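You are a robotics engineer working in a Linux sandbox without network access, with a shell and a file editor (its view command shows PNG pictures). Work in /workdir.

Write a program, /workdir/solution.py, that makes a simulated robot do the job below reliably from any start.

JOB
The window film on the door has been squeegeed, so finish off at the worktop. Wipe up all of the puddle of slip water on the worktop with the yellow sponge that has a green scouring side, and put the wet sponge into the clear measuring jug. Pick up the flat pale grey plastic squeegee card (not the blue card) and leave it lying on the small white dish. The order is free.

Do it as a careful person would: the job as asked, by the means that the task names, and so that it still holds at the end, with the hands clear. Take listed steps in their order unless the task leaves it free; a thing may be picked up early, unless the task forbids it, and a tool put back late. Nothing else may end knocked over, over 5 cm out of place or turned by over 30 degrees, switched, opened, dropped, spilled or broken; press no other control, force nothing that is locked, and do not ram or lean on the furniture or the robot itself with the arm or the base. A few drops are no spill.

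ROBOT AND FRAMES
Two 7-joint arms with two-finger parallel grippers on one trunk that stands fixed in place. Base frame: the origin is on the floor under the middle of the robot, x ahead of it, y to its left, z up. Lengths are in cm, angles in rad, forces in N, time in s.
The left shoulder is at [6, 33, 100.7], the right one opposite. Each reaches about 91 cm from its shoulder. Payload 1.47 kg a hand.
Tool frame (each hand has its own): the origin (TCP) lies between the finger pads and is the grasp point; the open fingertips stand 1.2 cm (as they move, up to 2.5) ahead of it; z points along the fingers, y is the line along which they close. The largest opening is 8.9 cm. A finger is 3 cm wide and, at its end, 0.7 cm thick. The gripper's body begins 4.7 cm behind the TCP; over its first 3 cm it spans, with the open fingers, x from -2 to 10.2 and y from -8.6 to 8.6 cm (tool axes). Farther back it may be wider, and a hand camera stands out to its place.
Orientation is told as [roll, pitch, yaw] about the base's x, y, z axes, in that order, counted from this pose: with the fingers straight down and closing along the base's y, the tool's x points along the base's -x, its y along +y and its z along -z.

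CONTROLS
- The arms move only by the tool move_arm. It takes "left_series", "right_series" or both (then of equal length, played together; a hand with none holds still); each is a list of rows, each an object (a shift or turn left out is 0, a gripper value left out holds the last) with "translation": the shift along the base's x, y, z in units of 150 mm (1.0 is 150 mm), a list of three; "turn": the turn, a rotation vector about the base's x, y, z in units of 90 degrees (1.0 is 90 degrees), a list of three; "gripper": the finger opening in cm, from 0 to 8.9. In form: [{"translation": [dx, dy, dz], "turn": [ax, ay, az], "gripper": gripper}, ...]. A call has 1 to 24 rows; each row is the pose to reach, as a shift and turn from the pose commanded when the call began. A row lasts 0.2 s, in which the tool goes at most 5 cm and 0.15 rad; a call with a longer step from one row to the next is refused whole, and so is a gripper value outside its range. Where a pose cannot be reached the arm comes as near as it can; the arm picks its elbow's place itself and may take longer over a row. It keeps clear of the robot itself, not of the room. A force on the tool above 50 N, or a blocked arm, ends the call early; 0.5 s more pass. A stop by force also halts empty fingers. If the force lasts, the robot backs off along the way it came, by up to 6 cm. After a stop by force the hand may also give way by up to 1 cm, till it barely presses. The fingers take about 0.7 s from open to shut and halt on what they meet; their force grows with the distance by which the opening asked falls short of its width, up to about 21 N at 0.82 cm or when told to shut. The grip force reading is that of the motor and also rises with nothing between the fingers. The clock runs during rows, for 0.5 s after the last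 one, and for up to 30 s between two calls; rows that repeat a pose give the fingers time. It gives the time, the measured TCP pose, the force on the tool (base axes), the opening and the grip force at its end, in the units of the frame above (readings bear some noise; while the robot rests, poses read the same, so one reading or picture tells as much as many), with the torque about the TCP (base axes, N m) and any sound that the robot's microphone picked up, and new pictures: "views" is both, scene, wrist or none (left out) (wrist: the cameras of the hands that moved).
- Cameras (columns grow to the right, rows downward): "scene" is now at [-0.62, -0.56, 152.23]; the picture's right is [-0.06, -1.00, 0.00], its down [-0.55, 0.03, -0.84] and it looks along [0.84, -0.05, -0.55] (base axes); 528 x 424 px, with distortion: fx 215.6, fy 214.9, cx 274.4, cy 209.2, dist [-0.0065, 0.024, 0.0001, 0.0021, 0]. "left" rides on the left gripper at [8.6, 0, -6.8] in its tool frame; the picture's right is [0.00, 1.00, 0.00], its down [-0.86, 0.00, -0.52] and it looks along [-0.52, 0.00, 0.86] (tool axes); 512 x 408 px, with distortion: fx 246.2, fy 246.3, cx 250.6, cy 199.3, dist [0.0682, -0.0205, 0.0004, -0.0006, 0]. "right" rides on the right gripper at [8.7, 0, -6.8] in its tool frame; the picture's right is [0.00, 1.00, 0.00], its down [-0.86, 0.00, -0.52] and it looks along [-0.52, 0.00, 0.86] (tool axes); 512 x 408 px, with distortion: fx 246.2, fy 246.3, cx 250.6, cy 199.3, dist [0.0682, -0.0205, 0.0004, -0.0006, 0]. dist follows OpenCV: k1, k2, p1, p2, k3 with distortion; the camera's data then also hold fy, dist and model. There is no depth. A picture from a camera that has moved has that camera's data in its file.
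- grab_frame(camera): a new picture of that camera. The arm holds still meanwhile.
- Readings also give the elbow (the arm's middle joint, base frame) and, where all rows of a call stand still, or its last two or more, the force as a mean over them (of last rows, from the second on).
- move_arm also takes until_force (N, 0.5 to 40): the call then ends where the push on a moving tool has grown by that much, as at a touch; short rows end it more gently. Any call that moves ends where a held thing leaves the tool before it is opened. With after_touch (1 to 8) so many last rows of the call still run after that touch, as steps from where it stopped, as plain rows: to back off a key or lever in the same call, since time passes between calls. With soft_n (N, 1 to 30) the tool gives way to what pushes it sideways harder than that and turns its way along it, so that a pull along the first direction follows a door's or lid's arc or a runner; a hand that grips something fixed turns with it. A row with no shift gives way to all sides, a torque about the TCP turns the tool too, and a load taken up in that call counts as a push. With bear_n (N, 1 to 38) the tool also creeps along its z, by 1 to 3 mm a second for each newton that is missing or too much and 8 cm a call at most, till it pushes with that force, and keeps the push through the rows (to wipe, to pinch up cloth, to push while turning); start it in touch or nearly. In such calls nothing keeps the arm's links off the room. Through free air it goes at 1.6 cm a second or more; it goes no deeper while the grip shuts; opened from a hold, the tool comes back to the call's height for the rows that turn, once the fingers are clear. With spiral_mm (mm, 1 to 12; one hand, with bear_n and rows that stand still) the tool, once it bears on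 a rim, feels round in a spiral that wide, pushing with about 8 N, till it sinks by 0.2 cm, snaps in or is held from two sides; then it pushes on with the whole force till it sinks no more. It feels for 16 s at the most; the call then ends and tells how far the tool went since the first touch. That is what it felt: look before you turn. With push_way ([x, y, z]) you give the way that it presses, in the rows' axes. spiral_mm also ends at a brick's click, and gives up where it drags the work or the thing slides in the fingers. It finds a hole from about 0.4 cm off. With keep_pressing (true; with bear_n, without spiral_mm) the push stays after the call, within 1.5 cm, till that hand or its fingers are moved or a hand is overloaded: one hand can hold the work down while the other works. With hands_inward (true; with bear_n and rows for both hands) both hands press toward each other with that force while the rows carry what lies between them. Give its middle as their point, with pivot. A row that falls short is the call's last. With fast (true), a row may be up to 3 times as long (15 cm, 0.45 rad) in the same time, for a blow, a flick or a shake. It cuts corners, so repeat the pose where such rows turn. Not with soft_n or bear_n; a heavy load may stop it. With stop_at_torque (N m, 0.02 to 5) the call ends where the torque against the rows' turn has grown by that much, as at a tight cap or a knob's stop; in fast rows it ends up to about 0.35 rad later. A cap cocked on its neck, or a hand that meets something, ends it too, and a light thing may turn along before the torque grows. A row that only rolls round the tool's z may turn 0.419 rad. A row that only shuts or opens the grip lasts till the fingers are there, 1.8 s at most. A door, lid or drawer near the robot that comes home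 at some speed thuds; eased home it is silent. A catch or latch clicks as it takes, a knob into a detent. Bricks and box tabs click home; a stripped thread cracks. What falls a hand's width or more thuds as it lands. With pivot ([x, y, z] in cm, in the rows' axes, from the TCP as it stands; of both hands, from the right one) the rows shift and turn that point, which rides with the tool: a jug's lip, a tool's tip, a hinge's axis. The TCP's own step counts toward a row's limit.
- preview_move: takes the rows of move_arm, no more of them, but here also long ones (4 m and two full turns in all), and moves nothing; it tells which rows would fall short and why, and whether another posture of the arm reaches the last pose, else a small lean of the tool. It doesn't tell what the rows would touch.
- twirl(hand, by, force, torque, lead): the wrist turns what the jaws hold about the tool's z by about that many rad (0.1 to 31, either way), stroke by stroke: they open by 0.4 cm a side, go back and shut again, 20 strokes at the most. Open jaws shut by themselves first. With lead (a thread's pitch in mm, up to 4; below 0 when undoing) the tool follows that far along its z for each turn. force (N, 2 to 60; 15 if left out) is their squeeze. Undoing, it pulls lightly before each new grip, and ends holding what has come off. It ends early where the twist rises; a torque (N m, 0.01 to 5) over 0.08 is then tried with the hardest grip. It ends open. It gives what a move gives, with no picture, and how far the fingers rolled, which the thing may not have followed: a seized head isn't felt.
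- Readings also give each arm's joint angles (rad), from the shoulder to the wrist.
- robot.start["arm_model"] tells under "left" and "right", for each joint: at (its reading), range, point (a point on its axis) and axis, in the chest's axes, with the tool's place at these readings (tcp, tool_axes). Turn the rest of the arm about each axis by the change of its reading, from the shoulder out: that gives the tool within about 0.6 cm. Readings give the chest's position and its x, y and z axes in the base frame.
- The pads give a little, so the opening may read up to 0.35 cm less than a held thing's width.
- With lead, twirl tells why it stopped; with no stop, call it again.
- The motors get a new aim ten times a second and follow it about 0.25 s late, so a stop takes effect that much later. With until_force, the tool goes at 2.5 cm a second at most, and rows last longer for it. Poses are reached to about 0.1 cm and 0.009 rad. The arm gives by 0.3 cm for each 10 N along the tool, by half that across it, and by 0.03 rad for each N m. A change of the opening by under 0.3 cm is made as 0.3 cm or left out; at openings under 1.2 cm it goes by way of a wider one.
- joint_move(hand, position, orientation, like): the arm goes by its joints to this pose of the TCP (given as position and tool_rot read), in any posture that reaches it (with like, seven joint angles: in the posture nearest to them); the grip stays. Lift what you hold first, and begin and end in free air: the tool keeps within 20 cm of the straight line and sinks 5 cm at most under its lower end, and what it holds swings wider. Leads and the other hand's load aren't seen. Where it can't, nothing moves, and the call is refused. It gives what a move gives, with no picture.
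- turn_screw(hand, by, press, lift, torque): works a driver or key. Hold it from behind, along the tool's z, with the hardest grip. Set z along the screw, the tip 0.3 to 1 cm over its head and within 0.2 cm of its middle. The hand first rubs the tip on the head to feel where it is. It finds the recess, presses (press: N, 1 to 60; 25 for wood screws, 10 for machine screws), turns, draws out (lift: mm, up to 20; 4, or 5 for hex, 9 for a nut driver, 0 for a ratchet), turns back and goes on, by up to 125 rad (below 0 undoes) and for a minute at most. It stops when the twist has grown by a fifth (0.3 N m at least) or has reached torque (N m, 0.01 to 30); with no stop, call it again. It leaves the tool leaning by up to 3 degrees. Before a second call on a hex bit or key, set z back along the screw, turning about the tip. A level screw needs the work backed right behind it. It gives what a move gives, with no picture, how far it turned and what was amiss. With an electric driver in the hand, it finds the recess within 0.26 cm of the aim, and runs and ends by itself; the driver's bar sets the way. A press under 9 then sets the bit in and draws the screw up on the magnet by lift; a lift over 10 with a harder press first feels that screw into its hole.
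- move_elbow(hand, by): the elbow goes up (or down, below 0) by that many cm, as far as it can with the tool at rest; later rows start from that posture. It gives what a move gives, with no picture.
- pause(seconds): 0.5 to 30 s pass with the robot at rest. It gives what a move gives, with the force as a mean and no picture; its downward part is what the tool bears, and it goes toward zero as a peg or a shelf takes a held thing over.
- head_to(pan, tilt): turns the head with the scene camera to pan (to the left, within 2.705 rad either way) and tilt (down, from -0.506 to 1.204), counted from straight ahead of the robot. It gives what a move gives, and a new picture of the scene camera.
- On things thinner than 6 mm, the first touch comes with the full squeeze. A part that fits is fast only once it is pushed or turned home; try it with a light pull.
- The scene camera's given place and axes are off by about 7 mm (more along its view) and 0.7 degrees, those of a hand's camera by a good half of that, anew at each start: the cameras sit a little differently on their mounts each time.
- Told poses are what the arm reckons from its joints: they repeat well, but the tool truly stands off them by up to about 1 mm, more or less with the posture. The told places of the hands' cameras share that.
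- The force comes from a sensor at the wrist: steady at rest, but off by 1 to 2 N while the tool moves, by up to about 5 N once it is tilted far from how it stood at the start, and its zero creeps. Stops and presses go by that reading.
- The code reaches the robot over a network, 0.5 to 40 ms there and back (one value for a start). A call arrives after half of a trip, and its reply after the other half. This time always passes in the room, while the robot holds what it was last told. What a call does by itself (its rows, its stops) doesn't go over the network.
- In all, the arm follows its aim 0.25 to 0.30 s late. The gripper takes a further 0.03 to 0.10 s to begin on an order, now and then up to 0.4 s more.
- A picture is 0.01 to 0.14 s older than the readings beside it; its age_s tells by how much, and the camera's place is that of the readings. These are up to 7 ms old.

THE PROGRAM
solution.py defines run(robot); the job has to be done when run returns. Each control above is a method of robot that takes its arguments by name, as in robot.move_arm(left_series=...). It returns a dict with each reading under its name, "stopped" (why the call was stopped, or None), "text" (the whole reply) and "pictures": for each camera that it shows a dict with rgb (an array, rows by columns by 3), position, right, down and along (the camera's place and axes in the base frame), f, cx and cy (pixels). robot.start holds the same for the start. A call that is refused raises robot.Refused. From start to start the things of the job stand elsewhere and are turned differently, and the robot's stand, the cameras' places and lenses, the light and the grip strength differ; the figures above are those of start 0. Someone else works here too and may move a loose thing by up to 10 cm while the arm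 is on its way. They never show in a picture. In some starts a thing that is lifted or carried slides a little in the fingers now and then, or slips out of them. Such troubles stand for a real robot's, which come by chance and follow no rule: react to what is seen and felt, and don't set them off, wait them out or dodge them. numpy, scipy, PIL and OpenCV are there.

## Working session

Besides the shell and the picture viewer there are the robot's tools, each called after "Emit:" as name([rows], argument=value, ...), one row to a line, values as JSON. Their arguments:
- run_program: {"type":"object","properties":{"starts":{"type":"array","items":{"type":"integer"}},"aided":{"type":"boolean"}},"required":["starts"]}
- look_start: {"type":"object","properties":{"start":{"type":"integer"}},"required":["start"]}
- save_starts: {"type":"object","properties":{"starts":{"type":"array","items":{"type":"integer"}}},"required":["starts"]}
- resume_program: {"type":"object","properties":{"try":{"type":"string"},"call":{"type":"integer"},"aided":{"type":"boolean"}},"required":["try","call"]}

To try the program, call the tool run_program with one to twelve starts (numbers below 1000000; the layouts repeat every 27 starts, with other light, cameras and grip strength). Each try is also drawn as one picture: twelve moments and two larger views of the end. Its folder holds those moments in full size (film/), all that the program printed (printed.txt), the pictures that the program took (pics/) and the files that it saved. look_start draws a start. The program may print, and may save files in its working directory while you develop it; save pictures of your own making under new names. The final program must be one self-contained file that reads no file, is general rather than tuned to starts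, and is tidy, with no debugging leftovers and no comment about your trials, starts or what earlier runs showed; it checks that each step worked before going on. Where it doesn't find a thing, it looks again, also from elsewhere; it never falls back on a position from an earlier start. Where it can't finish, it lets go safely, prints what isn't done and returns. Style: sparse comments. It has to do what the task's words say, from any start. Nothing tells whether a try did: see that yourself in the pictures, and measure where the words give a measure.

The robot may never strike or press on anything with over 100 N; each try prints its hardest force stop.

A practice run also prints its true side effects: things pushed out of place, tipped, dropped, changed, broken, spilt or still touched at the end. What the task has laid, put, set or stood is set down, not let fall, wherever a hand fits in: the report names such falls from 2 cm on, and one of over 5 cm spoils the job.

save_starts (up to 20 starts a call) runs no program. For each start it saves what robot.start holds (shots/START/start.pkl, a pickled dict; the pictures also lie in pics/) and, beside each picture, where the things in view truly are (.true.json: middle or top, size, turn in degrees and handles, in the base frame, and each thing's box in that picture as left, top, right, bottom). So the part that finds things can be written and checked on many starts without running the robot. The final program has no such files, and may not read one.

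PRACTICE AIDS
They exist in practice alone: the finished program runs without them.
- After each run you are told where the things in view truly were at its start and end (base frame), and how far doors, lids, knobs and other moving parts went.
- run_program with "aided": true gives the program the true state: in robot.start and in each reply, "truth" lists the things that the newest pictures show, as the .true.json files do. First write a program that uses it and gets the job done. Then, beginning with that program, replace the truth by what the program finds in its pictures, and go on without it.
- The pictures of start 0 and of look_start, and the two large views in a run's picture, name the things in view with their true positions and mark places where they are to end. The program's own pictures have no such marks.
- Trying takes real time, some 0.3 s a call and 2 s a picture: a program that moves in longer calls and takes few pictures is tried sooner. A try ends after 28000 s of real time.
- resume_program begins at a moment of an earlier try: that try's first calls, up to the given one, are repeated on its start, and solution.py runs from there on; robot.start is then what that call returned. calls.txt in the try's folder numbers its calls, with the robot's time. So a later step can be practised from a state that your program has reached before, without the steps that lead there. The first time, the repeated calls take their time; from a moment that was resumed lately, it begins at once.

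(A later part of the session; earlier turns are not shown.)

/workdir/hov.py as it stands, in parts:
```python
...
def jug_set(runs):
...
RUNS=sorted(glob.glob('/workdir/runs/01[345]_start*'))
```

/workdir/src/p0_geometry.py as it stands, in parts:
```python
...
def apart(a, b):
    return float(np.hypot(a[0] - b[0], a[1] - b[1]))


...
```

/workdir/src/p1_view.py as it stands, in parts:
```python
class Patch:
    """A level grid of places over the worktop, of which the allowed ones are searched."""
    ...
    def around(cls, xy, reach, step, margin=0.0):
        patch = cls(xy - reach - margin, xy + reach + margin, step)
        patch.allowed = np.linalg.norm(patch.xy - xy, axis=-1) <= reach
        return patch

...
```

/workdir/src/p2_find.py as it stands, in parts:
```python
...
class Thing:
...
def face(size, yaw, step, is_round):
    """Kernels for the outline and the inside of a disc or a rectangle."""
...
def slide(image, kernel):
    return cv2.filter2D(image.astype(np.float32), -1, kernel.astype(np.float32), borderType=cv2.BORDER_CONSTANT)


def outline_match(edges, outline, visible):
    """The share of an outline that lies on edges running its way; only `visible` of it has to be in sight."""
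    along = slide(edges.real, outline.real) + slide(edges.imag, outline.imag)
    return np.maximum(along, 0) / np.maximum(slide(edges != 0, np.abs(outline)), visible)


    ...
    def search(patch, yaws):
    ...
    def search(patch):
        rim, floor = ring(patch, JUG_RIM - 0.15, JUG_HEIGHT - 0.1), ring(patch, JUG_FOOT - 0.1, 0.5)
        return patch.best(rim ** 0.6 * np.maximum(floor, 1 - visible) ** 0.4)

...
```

```bash
cd /workdir && cat > t9.py <<'E'
from hov import *
import pickle,json
D=[]
for name,s,v in jug_set(RUNS):
    # jug axis from the run's own full view
    L=[l for l in open('/workdir/runs/'+name+'/dbg.txt') if ' jug 0.85' in l][1]
    xy=np.array([float(x) for x in re.search(r'\[([^]]*)\]',L.split('Thing')[1])[1].split()])
    D.append((name,s['call'],v,xy,s['tr']['sponge'][:2]))
def ring(v,p,r,h,faint,blur,vis):
    plan=v.plan(p,h); sm=cv2.GaussianBlur(plan,(0,0),blur/p.step)
    sl=np.nan_to_num(np.gradient(sm,p.step,axis=0)+1j*np.gradient(sm,p.step,axis=1)); w=np.array([1,2,.7])
    e=(sl**2)@w/(np.abs(sl)**2@w+faint**2); o,_=face((2*r,2*r),0,p.step,True)
    return outline_match(e,o,vis), slide(e!=0,np.abs(o))
for step,blur,faint,vis in ((0.25,0.16,0.08,0.35),(0.1,0.16,0.08,0.35),(0.1,0.08,0.08,0.5),(0.1,0.08,0.2,0.5),(0.1,0.06,0.3,0.5)):
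    T=[];F=[];E=[];Sn=[]
    for name,c,v,xy,sp in D:
        p=Patch.around(sp,11.5,step,7); sc,seen=ring(v,p,5.88,14.4,faint,blur,vis); d=np.linalg.norm(p.xy-xy,axis=-1)
        if apart(xy,sp)>2: continue
        T.append(sc[d<0.7].max()); F.append(sc[(d>1.2)&p.allowed].max()); E.append(d[d<0.7][sc[d<0.7].argmax()]); Sn.append(seen[d<0.3].mean())
    T,F=np.array(T),np.array(F)
    print(step,blur,faint,vis,len(T),'true',np.percentile(T,[0,10,50]).round(2),'false',np.percentile(F,[50,90,100]).round(2),'wrong',(F>T).sum(),'err',np.percentile(E,[50,100]).round(2),'seen',np.percentile(Sn,[0,50]).round(2))
E
python3 t9.py
```

```text
0.25 0.16 0.08 0.35 30 true [0.36 0.38 0.6 ] false [0.52 0.6  0.7 ] wrong 14 err [0.55 0.68] seen [0.49 0.58]
0.1 0.16 0.08 0.35 30 true [0.48 0.48 0.72] false [0.54 0.66 0.74] wrong 7 err [0.46 0.64] seen [0.54 0.62]
0.1 0.08 0.08 0.5 30 true [0.5  0.5  0.74] false [0.48 0.56 0.61] wrong 0 err [0.4  0.64] seen [0.64 0.68]
0.1 0.08 0.2 0.5 30 true [0.47 0.47 0.68] false [0.44 0.51 0.54] wrong 0 err [0.4  0.64] seen [0.64 0.68]
0.1 0.06 0.3 0.5 30 true [0.44 0.45 0.64] false [0.4  0.49 0.52] wrong 0 err [0.4  0.61] seen [0.64 0.68]
```

```bash
cd /workdir && cat src/p0_geometry.py src/p1_view.py src/p2_find.py
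```

```text
"""Lay the grey card on the dish, wipe up the puddle and put the sponge into the jug.

Lengths are in cm and angles in rad, in the robot's base frame.
"""
import copy
from contextlib import suppress
from dataclasses import dataclass, replace
from itertools import product

import cv2
import numpy as np
from scipy import ndimage, spatial, stats
from scipy.spatial.transform import Rotation

TOP = 91.0
CARD_SIZE, RIB_OFFSET = (10.0, 7.2, 0.3), 1.0
DISH_RADIUS, DISH_HEIGHT = 5.5, 2.4
SPONGE_SIZE = (9.0, 6.0, 3.2)
JUG_RIM, JUG_FOOT, JUG_HEIGHT, JUG_HANDLE = 6.0, 4.9, 14.5, 10.2

UP = np.array([0.0, 0.0, 1.0])
FINGERS_DOWN = np.diag([-1.0, 1.0, -1.0])
LENS = np.array([8.6, 0.0, -6.8])
OPEN = 8.9
WIPING_LEAN = 0.91


class Trouble(Exception):
    """A step did not work out; it may be tried again."""


def heading(angle):
    return np.array([np.cos(angle), np.sin(angle), 0.0])


def bearing(vector):
    return np.arctan2(vector[1], vector[0])


def wrap(angle, period=2 * np.pi):
    return (angle + period / 2) % period - period / 2


def at(xy, height=0.0):
    return np.array([xy[0], xy[1], TOP + height])


def apart(a, b):
    return float(np.hypot(a[0] - b[0], a[1] - b[1]))


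def turned(vector):
    return Rotation.from_rotvec(vector).as_matrix()


def turn_between(start, end):
    return Rotation.from_matrix(end @ start.T).as_rotvec()


def box(size, spacing=1.0):
    """Points that fill a box around the origin."""
    sides = [np.linspace(-side / 2, side / 2, int(np.ceil(side / spacing)) + 1) for side in size]
    return np.stack(np.meshgrid(*sides), -1).reshape(-1, 3)


def balls(points, radius):
    return np.column_stack([points, np.full(len(points), radius)])


def posture(yaw, lean=0.0, towards=0.0):
    """Tool axes: the hand turned by yaw, then its fingers tipped by lean to point towards a bearing."""
    return turned(lean * heading(towards - np.pi / 2)) @ turned(yaw * UP) @ FINGERS_DOWN


def split_posture(axes):
    """The yaw of the tool and the rotation vector that tips it."""
    hinge = np.cross(-UP, axes[:, 2])
    sine = np.linalg.norm(hinge)
    tip = hinge * np.arctan2(sine, -axes[2, 2]) / max(sine, 1e-9)
    return bearing(-(turned(-tip) @ axes)[:, 0]), tip


def fingertip(opening):
    """How far the fingertips stand ahead of the grasp point."""
    return float(np.interp(opening, [3.0, 4.5, 6.0, 7.5, OPEN], [2.5, 2.36, 2.15, 1.74, 1.2]))


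def hand_shape(opening):
    """Spheres (x, y, z, radius in the tool frame) that cover fingers, linkage, body, camera and wrist."""
    half, tip = opening / 2, fingertip(opening)
    linkage = np.linspace([half + 0.9, tip - 4.9], [5.2 + 0.28 * opening, -5.4], 4)
    side = [[x, half + 0.35, z, 0.45] for x in (-1, 0, 1) for z in np.linspace(tip - 0.45, tip - 4, 4)]
    side += [[x, y, z, 0.9] for x in (-0.9, 0.9) for y, z in linkage]
    side += [[0, 4.6, -7.0, 2.0], [0, 1.7, -6.7, 2.0], [8.7, 0.8, -8.1, 2.3]]
    side += [[0, 1.4, z, 3.8] for z in (-10.5, -13.5, -16.5)]
    middle = [[5.3, 0, -9.5, 1.8], [-4.4, 0, -9.3, 1.9], [-4.4, 0, -11.3, 1.9], [0, 0, -20, 4.5], [0, 0, -25, 5.0]]
    return np.vstack([side, np.array(side) * [1, -1, 1, 1], middle])


def placed(spheres, pose):
    return np.column_stack([pose[0] + spheres[:, :3] @ pose[1].T, spheres[:, 3]])


def raised(pose, height):
    return pose[0] + height * UP, pose[1]


class Chain:
    """Kinematics of one arm."""

    def __init__(self, start, hand):
        model = start["arm_model"][hand]
        chest = np.array(start["chest axes"], float).T
        origin = np.array(start["chest position"], float)
        self.zero = np.array(model["at"])
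        self.low, self.high = np.array(model["range"]).T
        self.points = np.array(model["point"]) @ chest.T + origin
        axes = np.array(model["axis"]) @ chest.T
        self.axes = axes / np.linalg.norm(axes, axis=1)[:, None]
        self.tcp = chest @ np.array(model["tcp"]) + origin
        self.tool = Rotation.from_matrix(chest @ np.array(model["tool_axes"]).T).as_matrix()
        self.shoulder = self.points[0]

    def forward(self, joints):
        frame, shift = np.eye(3), np.zeros(3)
        points, axes = [], []
        for point, axis, turn in zip(self.points, self.axes, turned(self.axes * (joints - self.zero)[:, None])):
            points.append(frame @ point + shift)
            axes.append(frame @ axis)
            shift = shift + frame @ (point - turn @ point)
            frame = frame @ turn
        return frame @ self.tcp + shift, frame @ self.tool, np.array(points), np.array(axes)

    def solve(self, place, axes):
        """The joint angles for a pose with the elbow up, or None."""
        joints = np.array([bearing(place - self.shoulder) * self.axes[0, 2], 0.4, 0, 1.7, 0, 1.2, 0.0])
        _, now, _, hinges = self.forward(joints)
        joints[6] = np.clip(wrap(split_posture(axes)[0] - split_posture(now)[0]) * hinges[6, 2], -2.9, 2.9)
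        return self.track(joints, place, axes, pull=np.array([0, 0, 2, 0, 0.5, 0, 0]), spare=0.15)

    def track(self, joints, place, axes, pull=np.zeros(7), spare=0.05):
        """The nearest joint angles for a pose, which is how the arm follows a path; None if there are none."""
        low, high = self.low + spare, self.high - spare
        low[3] = 0.45 + spare * 4 / 3
        for _ in range(40):
            tcp, now, points, hinges = self.forward(joints)
            error = np.r_[place - tcp, 30 * turn_between(now, axes)]
            slope = np.vstack([np.cross(hinges, tcp - points).T, 30 * hinges.T, np.diag(pull)])
            step = np.linalg.solve(slope.T @ slope + np.eye(7), slope.T @ np.r_[error, -pull * joints])
            if np.abs(step).max() < 0.005:
                break
            joints = np.clip(joints + step * min(1.0, 0.4 / np.abs(step).max()), low, high)
        return joints if np.linalg.norm(error) < 0.3 else None

    def sway(self, joints):
        """How far the elbow stands out of the upright plane through shoulder and wrist."""
        elbow, wrist = self.forward(joints)[2][[3, 5]] - self.shoulder
        return abs(elbow @ heading(bearing(wrist) + np.pi / 2))

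    def forearm(self, joints):
        points = self.forward(joints)[2]
        return balls(np.linspace(points[3], points[5], 8), 6.0)


class Patch:
    """A level grid of places over the worktop, of which the allowed ones are searched."""

    def __init__(self, low, high, step):
        sides = [np.arange(a, b + step / 2, step) for a, b in zip(low, high)]
        self.step = step
        self.xy = np.stack(np.meshgrid(*sides, indexing="ij"), -1)
        self.allowed = np.ones(self.xy.shape[:2], bool)

    @classmethod
    def around(cls, xy, reach, step, margin=0.0):
        patch = cls(xy - reach - margin, xy + reach + margin, step)
        patch.allowed = np.linalg.norm(patch.xy - xy, axis=-1) <= reach
        return patch

    def lifted(self, height):
        return np.dstack([self.xy, np.full(self.xy.shape[:2], TOP + height)])

    def best(self, scores):
        index = np.unravel_index(np.where(self.allowed, scores, -1).argmax(), scores.shape)
        return self.xy[index], float(scores[index])


class View:
    """A picture whose colours are told against the wood: how pale, how green and how light."""

    def __init__(self, picture):
        self.origin = np.array(picture["position"], float)
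        self.axes = np.array([picture[key] for key in ("right", "down", "along")], float)
        self.focus = picture["f"], picture.get("fy", picture["f"])
        self.middle = picture["cx"], picture["cy"]
        self.distortion = picture.get("dist", [0.0] * 5)
        logs = np.log(cv2.GaussianBlur(np.asarray(picture["rgb"], np.float32), (0, 0), 0.7) + 5)
        shown = self.sample(logs, Patch((52, -70), (95, 65), 1.0).lifted(0)).reshape(-1, 3)
        shown = shown[np.isfinite(shown[:, 0])]
        if len(shown) < 50:
            shown = logs.reshape(-1, 3)
        warmth = shown[:, 0] - shown[:, 2]
        wood = np.median(shown[np.abs(warmth - np.percentile(warmth, 70)) < 0.2], axis=0)
        red, green, blue = np.moveaxis(logs - wood, -1, 0)
        self.tones = np.dstack([blue - red, green - 0.58 * red - 0.42 * blue, green])

    def project(self, places):
        x, y, z = np.moveaxis((places - self.origin) @ self.axes.T, -1, 0)
        x, y = x / np.maximum(z, 0.01), y / np.maximum(z, 0.01)
        k1, k2, p1, p2, k3 = self.distortion
        r2 = np.minimum(x * x + y * y, 3.0)
        gain = 1 + r2 * (k1 + r2 * (k2 + r2 * k3))
        column = self.focus[0] * (x * gain + 2 * p1 * x * y + p2 * (r2 + 2 * x * x)) + self.middle[0]
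        row = self.focus[1] * (y * gain + 2 * p2 * x * y + p1 * (r2 + 2 * y * y)) + self.middle[1]
        return [np.where(r2 < 3.0, value, -9).astype(np.float32) for value in (column, row)]

    def sample(self, image, places):
        """The image's values at a two-dimensional array of places; NaN outside the picture."""
        return cv2.remap(image, *self.project(places), cv2.INTER_LINEAR, borderValue=[np.nan] * 4)

    def plan(self, patch, height=0.0):
        return self.sample(self.tones, patch.lifted(height))

    def without(self, spheres):
        """The same view with what lies behind these spheres (x, y, z, radius) left blank."""
        mask = np.zeros(self.tones.shape[:2], np.uint8)
        depths = (spheres[:, :3] - self.origin) @ self.axes[2]
        for column, row, radius, depth in zip(*self.project(spheres[:, :3]), spheres[:, 3], depths):
            if depth > 2 * radius and column != -9:
                cv2.circle(mask, (round(column), round(row)), round(1.2 * self.focus[0] * radius / depth), 1, -1)
        view = copy.copy(self)
        view.tones = np.where(mask[..., None], np.nan, self.tones).astype(np.float32)
        return view

    def mount_error(self, place, axes):
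        """How far the hand's camera sits off its told place (camera axes), judged by the open fingers."""
        def outline(grow):
            inner, outer = OPEN / 2 - grow, OPEN / 2 + 0.65 + grow
            corners = [[-1.4, inner, -2], [-1.4, inner, 1.1], [1.4, inner, 1.1 + grow],
                       [1.4, outer, 1.1 + grow], [1.4, outer, -1]]
            line = np.vstack([np.linspace(a, b, 8)[1:-1] for a, b in zip(corners, corners[1:])])
            return place + np.vstack([line, line * [1, -1, 1]]) @ axes.T

        error = np.zeros(3)
        for step, spread in ((0.18, 0.14), (0.03, 0.07)):
            trials = error + np.mgrid[-8:9, -8:9, -8:9].reshape(3, -1).T * step
            beside, on = (self.sample(self.tones, outline(g) - trials[:, None])[..., 2] for g in (spread, -spread))
            contrast = np.tanh(np.nan_to_num(beside - on)).mean(axis=1)
            error = trials[contrast.argmax()]
        return self.axes @ error if contrast.max() > 0.2 else np.zeros(3)


@dataclass
class Thing:
    """Where a thing lies: the middle of its underside, and its yaw along its long side or the jug's handle."""
    xy: np.ndarray
    yaw: float
    size: tuple
    score: float = 0.0
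    lift: float = 0.0
    tilt: tuple = (0.0, 0.0, 0.0)

    def place(self, points):
        return at(self.xy, self.lift) + points @ (turned(self.tilt) @ turned(self.yaw * UP)).T

    def body(self, inset=0.0):
        return self.place(box(np.maximum(np.array(self.size) - 2 * inset, 0)) + self.size[2] / 2 * UP)


def best(things):
    return max(things, key=lambda thing: thing.score)


def between(values, low, high):
    return (values > low) & (values < high)


def is_grey(tones):
    return between(tones[..., 0], 0.5, 1.05) & (np.abs(tones[..., 1]) < 0.13) & (tones[..., 2] > -0.3)


def is_white(tones):
    return is_grey(tones) & (tones[..., 2] > -0.1)


def is_sponge(tones):
    return (tones[..., 1] > 0.17) & (tones[..., 0] < 0.45 + 2 * tones[..., 1])


def edge_field(plan, step, faint):
    """Edge directions as doubled angles; edges much stronger than `faint` all count alike."""
    smooth = cv2.GaussianBlur(plan, (0, 0), 0.16 / step)
    slopes = np.nan_to_num(np.gradient(smooth, step, axis=0) + 1j * np.gradient(smooth, step, axis=1))
    weights = np.array([1.0, 2.0, 0.7])
    return (slopes ** 2) @ weights / (np.abs(slopes) ** 2 @ weights + faint ** 2)


def face(size, yaw, step, is_round):
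    """Kernels for the outline and the inside of a disc or a rectangle."""
    reach = np.ceil(np.hypot(*size[:2]) / 2 / step) + 2
    x, y = np.mgrid[-reach:reach + 1, -reach:reach + 1] * step
    spot = (x + 1j * y) * np.exp(-1j * yaw)
    if is_round:
        out, normal = np.abs(spot) - size[0] / 2, np.exp(2j * np.angle(spot))
    else:
        along, across = np.abs(spot.real) - size[0] / 2, np.abs(spot.imag) - size[1] / 2
        out, normal = np.maximum(along, across), np.where(along > across, 1, -1)
    line, inside = np.exp(-(out / max(0.7 * step, 0.12)) ** 2), out < -0.3
    return line * normal * np.exp(2j * yaw) / line.sum(), inside / inside.sum()


def slide(image, kernel):
    return cv2.filter2D(image.astype(np.float32), -1, kernel.astype(np.float32), borderType=cv2.BORDER_CONSTANT)


def outline_match(edges, outline, visible):
    """The share of an outline that lies on edges running its way; only `visible` of it has to be in sight."""
    along = slide(edges.real, outline.real) + slide(edges.imag, outline.imag)
    return np.maximum(along, 0) / np.maximum(slide(edges != 0, np.abs(outline)), visible)


def find_face(view, patch, visible, size, colour, lift=0.0, is_round=False):
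    """The best place for a thing with a level top face of this size and colour."""
    def search(patch, yaws):
        plan = view.plan(patch, lift + size[2])
        edges, paint, seen = edge_field(plan, patch.step, 0.15), colour(plan), np.isfinite(plan[..., 0])
        found = []
        for yaw in [0.0] if is_round else yaws:
            outline, inside = face(size, yaw, patch.step, is_round)
            filled = slide(paint, inside) / np.maximum(slide(seen, inside), visible ** 3)
            xy, score = patch.best(outline_match(edges, outline, visible) * filled)
            found.append(Thing(xy, yaw, size, score, lift))
        return best(found)

    rough = search(patch, np.radians(np.arange(0, 180, 7.5)))
    return search(Patch.around(rough.xy, 1.0, 0.1, margin=7), rough.yaw + np.radians(np.arange(-6, 7, 1.5)))


def find_dish(view, patch, visible):
    return find_face(view, patch, visible, (2 * DISH_RADIUS, 2 * DISH_RADIUS, DISH_HEIGHT - 0.1), is_white, is_round=True)


def fit_askew(view, card):
    return card


def find_card(view, patch, visible):
    """The card on the worktop, on the dish or askew between them, its yaw turned so that the rib lies to its left."""
    card = best(find_face(view, patch, visible, CARD_SIZE, is_grey, lift) for lift in (0.0, DISH_HEIGHT))
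    if card.score < 0.8:
        card = best([card, fit_askew(view, card)])

    def relief(side):
        along, across = np.meshgrid(np.r_[-4.4:-3.3:0.2, 3.4:4.5:0.2], side * RIB_OFFSET + np.linspace(-0.8, 0.8, 17))
        light = view.sample(view.tones, card.place(np.dstack([along, across, np.full(along.shape, 0.5)])))[..., 2]
        return np.abs(np.diff(np.median(np.nan_to_num(light), axis=1), 2)).sum()

    return card if relief(1) > relief(-1) else replace(card, yaw=card.yaw + np.pi)


def find_sponge(view, patch, visible):
    length, width, height = SPONGE_SIZE
    flat = find_face(view, patch, visible, SPONGE_SIZE, is_sponge)
    if flat.score > 0.8:
        return flat
    return best([flat] + [find_face(view, patch, visible, size, is_sponge)
                          for size in ((length, height, width), (width, height, length))])


def find_jug(view, patch, visible):
    """The clear jug shows as two faint rings, rim and floor, and its handle as a paler bar."""
    def ring(patch, radius, height):
        outline, _ = face((2 * radius, 2 * radius), 0.0, patch.step, True)
        return outline_match(edge_field(view.plan(patch, height), patch.step, 0.08), outline, visible)

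    def search(patch):
        rim, floor = ring(patch, JUG_RIM - 0.15, JUG_HEIGHT - 0.1), ring(patch, JUG_FOOT - 0.1, 0.5)
        return patch.best(rim ** 0.6 * np.maximum(floor, 1 - visible) ** 0.4)

    xy, score = search(Patch.around(search(patch)[0], 1.0, 0.1, margin=7))
    yaws = np.radians(np.arange(0, 360, 5))
    bar = np.linspace([JUG_RIM + 1.2, 0, JUG_HEIGHT - 2.2], [JUG_HANDLE - 1, 0, JUG_HEIGHT - 2.2], 8)

    def paleness(side):
        places = [at(xy) + (bar + [0, side, 0]) @ turned(yaw * UP).T for yaw in yaws]
        return view.sample(view.tones, np.array(places))[..., 0]

    contrast = sum(np.clip(np.nan_to_num(paleness(0) - paleness(side)), -0.1, 0.2) for side in (1.8, -1.8))
    return Thing(xy, yaws[contrast.mean(axis=1).argmax()], (2 * JUG_RIM, 2 * JUG_RIM, JUG_HEIGHT), score)


def find_water(views, patch, bare):
    """The places of the wet patches on the bare part of a patch, the largest first.

    Water pales the wood a little, with a sharp shore, in every view; glare does so in one view only.
    """
    def cells(length):
        return max(1, round(length / patch.step))

    plans = np.array([view.plan(patch)[..., 0] for view in views])
    pale = cv2.GaussianBlur(np.fmin.reduce(plans), (0, 0), 0.2 / patch.step)
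    bare = bare & (np.isfinite(plans).sum(axis=0) > 1)
    bare = bare & ndimage.binary_erosion(pale < 0.45, iterations=cells(0.8), border_value=1)
    shade = np.clip(np.where(bare, pale, 0) * 200 + 128, 0, 255).astype(np.uint8)
    excess = (shade - cv2.medianBlur(shade, 2 * cells(10) + 1).astype(float)) / 200
    labels, count = ndimage.label(ndimage.binary_opening(excess > 0.1, iterations=cells(0.4)))
    found = []
    for wet in (labels == label for label in range(1, count + 1)):
        shore = ndimage.binary_dilation(wet, iterations=cells(0.8)) & ~wet
        brink = wet & ~ndimage.binary_erosion(wet, iterations=cells(0.8))
        contrast = np.median(excess[brink]) - np.median(excess[shore])
        if wet.sum() * patch.step ** 2 > 1.0 and bare[shore].mean() > 0.7 and contrast > 0.09:
            found.append(patch.xy[wet])
    return sorted(found, key=len, reverse=True)


FINDERS = {"card": find_card, "dish": find_dish, "sponge": find_sponge, "jug": find_jug}
```

```bash
cd /workdir && cat src/p3_room.py src/p4_arm.py
```

```text
class Room:
    """What stands on the worktop: the things of the job by their shapes, the rest as columns."""
    LEVELS = np.arange(0.75, 34, 1.5)

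    def __init__(self):
        self.patch = Patch((33, -78), (108, 84), 1.5)
        self.solid = np.ones((len(self.LEVELS),) + self.patch.xy.shape[:2], bool)
        self.things = {}
        self.edge = None

    def carve(self, view):
        """Whatever lies in front of bare wood or flat cloth is free."""
        pale, green = view.tones[..., 0], view.tones[..., 1]
        flat = ((pale < 0.36) & (np.abs(green) < 0.12)) | ((pale > 1.15) & between(green, 0.1, 0.3))
        flat = ndimage.binary_erosion(flat).astype(np.float32)
        for solid, level in zip(self.solid, self.LEVELS):
            solid &= ~(view.sample(flat, self.patch.lifted(level)) > 0.9)

    def find_edge(self, views):
        patch = Patch((33, -50), (62, 50), 0.5)
        wood = np.any([view.plan(patch)[..., 0] < 0.3 for view in views], axis=0)
        first = patch.xy[ndimage.binary_opening(wood, iterations=2).argmax(axis=0), 0, 0]
        self.edge = stats.siegelslopes(first, patch.xy[0, :, 1])[:2]

    def inland(self, xy):
        return xy[..., 0] - np.polyval(self.edge, xy[..., 1])

    def note(self, name, thing):
        self.things[name] = thing
        distance = spatial.cKDTree(self.shape(name)[:, :2]).query(self.patch.xy)[0]
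        self.solid[:, distance < 2.0] = False

    def shape(self, name):
        thing = self.things[name]
        if name == "jug":
            wall = [np.linspace(JUG_FOOT * heading(angle), JUG_RIM * heading(angle) + JUG_HEIGHT * UP, 20)
                    for angle in np.arange(0, 2 * np.pi, 0.1)]
            handle = box((JUG_HANDLE - JUG_RIM, 2.0, 10.0)) + [(JUG_HANDLE + JUG_RIM) / 2, 0, 8.0]
            spout = box((1.0, 2.0, 1.0)) + [-JUG_RIM - 0.7, 0, JUG_HEIGHT - 0.5]
            return thing.place(np.vstack(wall + [handle, spout]))
        points = thing.body()
        if name == "dish":
            return points[np.linalg.norm(points[:, :2] - thing.xy, axis=1) <= DISH_RADIUS + 0.1]
        return points

    def water(self, views, patch):
        """The wet patches that the views show on the bare worktop."""
        bare = self.inland(patch.xy) > 1.0
        for name in self.things:
            views = [view.without(balls(self.shape(name), 0.8)) for view in views]
        if "jug" in self.things:
            bare &= np.linalg.norm(patch.xy - self.things["jug"].xy, axis=-1) > JUG_RIM + 1
        return find_water(views, patch, bare)

    def gauge(self, ignore=()):
        """A function that tells the free space around spheres (x, y, z, radius), the worktop counting less."""
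        standing = np.logical_and.accumulate(self.solid) & (self.inland(self.patch.xy) > 2.0)
        standing = ndimage.binary_dilation(ndimage.binary_opening(standing, np.ones((1, 2, 2))))
        tall = self.LEVELS > 18
        standing[tall] = ndimage.binary_dilation(standing[tall], np.ones((1, 3, 3)))
        cloud = [self.patch.lifted(level + 0.5)[here] for level, here in zip(self.LEVELS, standing)]
        tree = spatial.cKDTree(np.vstack(cloud + [self.shape(name) for name in self.things if name not in ignore]))

        def gap(spheres):
            around = tree.query(spheres[..., :3], distance_upper_bound=16)[0]
            return (np.minimum(around, spheres[..., 2] - TOP + 2.5) - spheres[..., 3]).min(axis=-1)
        return gap


@dataclass
class Load:
    """A held thing, its spheres in the tool frame, and the tool axes with which it lies level."""
    name: str
    thing: Thing
    spheres: np.ndarray
    level: np.ndarray

    def pose(self, place, axes):
        """The pose of the tool that brings the thing's middle to a place."""
        return place - axes @ self.spheres[:, :3].mean(axis=0), axes

    def middle(self, pose):
        return placed(self.spheres, pose)[:, :3].mean(axis=0)


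class Arm:
    """One arm with its hand and camera. A pose is a pair of the tool's place and axes."""

    def __init__(self, robot, hand, room):
        self.robot, self.hand, self.room = robot, hand, room
        self.chain = Chain(robot.start, hand)
        self.side = np.sign(self.chain.shoulder[1])
        self.station = at((50, 28.5 * self.side), 38), posture(np.pi - 0.1 * self.side, 0.75, -0.1 * self.side)
        self.load = None
        self.mount_error = None
        self.read(robot.start)

    def read(self, reply, aim=None):
        """Takes in a reply; tells whether the tool has come to the pose aimed at."""
        place = np.array(reply[self.hand + "_position"], float)
        axes = Rotation.from_euler("xyz", reply[self.hand + "_tool_rot"]).as_matrix() @ FINGERS_DOWN
        self.measured = place, axes
        self.opening, self.squeeze = reply[self.hand + "_opening"], reply[self.hand + "_grasp_force"]
        self.joints = np.array(reply[self.hand + "_joint angles"], float)
        arrived = (aim is not None and not reply["stopped"] and np.linalg.norm(aim[0] - place) < 1.0
                   and np.linalg.norm(turn_between(axes, aim[1])) < 0.08)
        self.pose = aim if arrived else self.measured
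        return arrived

    def outward(self, xy):
        return bearing(at(xy) - self.chain.shoulder)

    def spheres(self, opening=None):
        hand = hand_shape(self.opening if opening is None else opening)
        return hand if self.load is None else np.vstack([hand, self.load.spheres])

    def hold(self, name):
        """Moves a thing from the room's map into the hand."""
        thing = self.room.things.pop(name)
        spheres = balls((thing.body(0.5) - self.pose[0]) @ self.pose[1], 0.5)
        self.load = Load(name, thing, spheres, turned(thing.tilt).T @ self.pose[1])

    def drop_load(self):
        """Puts the held thing back on the room's map, under the hand."""
        self.room.things[self.load.name] = replace(self.load.thing, xy=self.load.middle(self.pose)[:2])
        self.load = None

    def view(self, picture):
        view = View(picture)
        if self.mount_error is None:
            self.mount_error = view.mount_error(*self.measured)
        view.origin = view.origin + self.mount_error @ view.axes
        self.room.carve(view)
        return view

    def look(self):
        view = self.view(self.robot.grab_frame(camera=self.hand)["pictures"][self.hand])
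        return view.without(placed(self.spheres(), self.measured))

    def look_pose(self, xy, height, swing=0.0):
        """A free pose from which the camera sees a place from above, past what the hand holds; or None."""
        gap = self.room.gauge()
        towards = self.outward(xy) + swing
        ahead, asides = (0.1, (0,)) if self.load is None else (0.25, (-16 * self.side, 16 * self.side))
        for above, lean, aside in product((height, height + 8), (0.6, 0.75, 0.9, 1.05), asides):
            axes = posture(towards + np.pi, lean, towards)
            eye = at(xy, above) + turned(towards * UP) @ [-above * np.tan(lean - 0.54 + ahead), aside, 0]
            pose = eye - axes @ LENS, axes
            over_worktop = self.load is None or self.room.inland(self.load.middle(pose)) > 5
            if over_worktop and self.clearance([pose], gap, self.spheres(), 3.5) > 0:
                return pose
        return None

    def twist(self, pose):
        """The turn of the wrist away from where the camera faces outward, and that bearing."""
        outward = self.outward(pose[0] - 25 * pose[1][:, 2])
        return wrap(split_posture(pose[1])[0] - outward - np.pi), outward

    def blend(self, start, end, step):
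        """Poses on the straight way between two, turning the way round that the wrist allows."""
        (yaw, tip), (_, last_tip) = split_posture(start[1]), split_posture(end[1])
        swing = sum(self.twist(end)) - sum(self.twist(start))
        count = max(np.linalg.norm(end[0] - start[0]) / step, np.hypot(swing, np.linalg.norm(last_tip - tip)) / 0.12)
        return [(start[0] + t * (end[0] - start[0]), turned(tip + t * (last_tip - tip)) @ posture(yaw + t * swing))
                for t in np.linspace(0, 1, int(count) + 2)[1:]]

    def clearance(self, poses, gap, spheres, least):
        """The least free space at these poses; -inf where it is under `least` or a pose is out of reach."""
        free = gap(np.array([placed(spheres, pose) for pose in poses])).min()
        for pose in poses:
            joints = self.chain.solve(*pose) if free >= least else None
            if joints is None:
                return -np.inf
            free = min(free, gap(self.chain.forearm(joints)))
        return free if free >= least else -np.inf

    def routes(self, goal):
        """Lists of waypoints: the straight way, then detours from short and low to long and high."""
        start = self.pose
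        random = np.random.default_rng(0)
        found = [[start, goal]]
        for number in range(400):
            level = min(start[0][2], goal[0][2]) + random.uniform(0, 1) ** 2 * 32
            spread = random.choice([0, 6, 14])
            vias = []
            for place, axes in (start, goal):
                inward = -heading(self.outward(place))
                shift = random.normal(0, 0.6 * spread, 3) * [1, 1, 0] + random.uniform(0, spread) * inward
                vias.append((np.array([*place[:2], max(place[2], level)]) + shift, axes))
            found.append([start] + [vias, vias[:1], vias[1:]][number % 3] + [goal])
        if self.load is not None:
            found = [way for way in found if all(self.room.inland(self.load.middle(via)) > 5 for via in way[1:-1])]
        return sorted(found, key=lambda way: np.linalg.norm(np.diff([p for p, _ in way], axis=0), axis=1).sum())

    def can_follow(self, poses, needs, gap, sway):
        joints = self.joints
        for pose, need in zip(poses, needs):
            joints = self.chain.track(joints, *pose)
            if joints is None or gap(self.chain.forearm(joints)) < min(need, 1.5) or self.chain.sway(joints) > sway:
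                return False
        return True

    def plan(self, goal):
        """Poses along a free way to the goal; near its ends it may be as tight as they are."""
        gap, spheres = self.room.gauge(), self.spheres()
        ends = [(pose[0], gap(placed(spheres, pose)) - 0.3) for pose in (self.pose, goal)]
        routes = self.routes(goal)
        for margin, sway, chances in ((3.0, 13.0, 40), (2.0, 18.0, 40), (1.0, 30.0, len(routes))):
            for way in routes:
                poses = [pose for a, b in zip(way, way[1:]) for pose in self.blend(a, b, 2.5)]
                needs = np.array([min(margin, *(free + 0.15 * np.linalg.norm(place - end) for end, free in ends))
                                  for place, _ in poses])
                if (gap(np.array([placed(spheres, pose) for pose in poses])) < needs).any():
                    continue
                if self.can_follow(poses, needs, gap, max(sway, self.chain.sway(self.joints) + 2)):
                    return poses
                chances -= 1
                if chances == 0:
                    break
        raise Trouble("there is no free way")

    def follow(self, poses, touch=None, grip=None):
        """Moves through the poses. With `touch` (N) it stops at a touch and tells whether it did."""
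        for first in range(0, len(poses), 22):
            part = poses[first:first + 22]
            rows = [{"translation": ((place - self.pose[0]) / 15).tolist(),
                     "turn": (turn_between(self.pose[1], axes) / (np.pi / 2)).tolist()}
                    for place, axes in part + part[-1:]]
            if grip is not None:
                rows[0]["gripper"] = float(grip)
            guard = {} if touch is None else {"until_force": touch}
            reply = self.robot.move_arm(**{self.hand + "_series": rows}, **guard)
            arrived, reason = self.read(reply, part[-1]), reply["stopped"] or "the arm fell short"
            if self.load is not None and ("left the tool" in reason or self.opening < 0.3):
                self.drop_load()
                raise Trouble("the held thing slipped out")
            if not arrived and touch is not None and "force" in reason:
                return True
            if not arrived:
                raise Trouble(reason)
        return False

    def straight(self, goal, step=1.5, **options):
        return self.follow(self.blend(self.pose, goal, step), **options)

    def rise(self, height, step=1.0):
        """Goes up, and a little inward where the arm would be stretched."""
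        place, axes = self.pose
        goals = [(place + height * (UP - back * heading(self.outward(place))), axes) for back in (0.0, 0.4, 0.8)]
        self.straight(next((goal for goal in goals if self.chain.track(self.joints, *goal) is not None), goals[0]), step)

    def travel(self, goal):
        self.follow(self.plan(goal))
        natural = self.chain.solve(*goal)
        if natural is not None and self.chain.sway(self.joints) > 7:
            rise = self.chain.forward(natural)[2][3, 2] - self.chain.forward(self.joints)[2][3, 2]
            if rise > 0.5:
                self.read(self.robot.move_elbow(hand=self.hand, by=float(rise)), goal)

    def swing_to_station(self):
        """Goes by the joints; for open air only."""
        place, axes = self.station
        angles = Rotation.from_matrix(axes @ FINGERS_DOWN).as_euler("xyz")
        self.read(self.robot.joint_move(hand=self.hand, position=place.tolist(), orientation=angles.tolist(),
                                        like=self.chain.solve(place, axes).tolist()), self.station)

    def retire(self):
        self.travel(self.station)
        if abs(self.joints[2]) > 0.8:
            self.swing_to_station()

    def grip(self, opening):
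        self.read(self.robot.move_arm(**{self.hand + "_series": [{"gripper": float(opening)}] * 3}), self.pose)

    def release(self, opening):
        self.drop_load()
        self.grip(opening)
```

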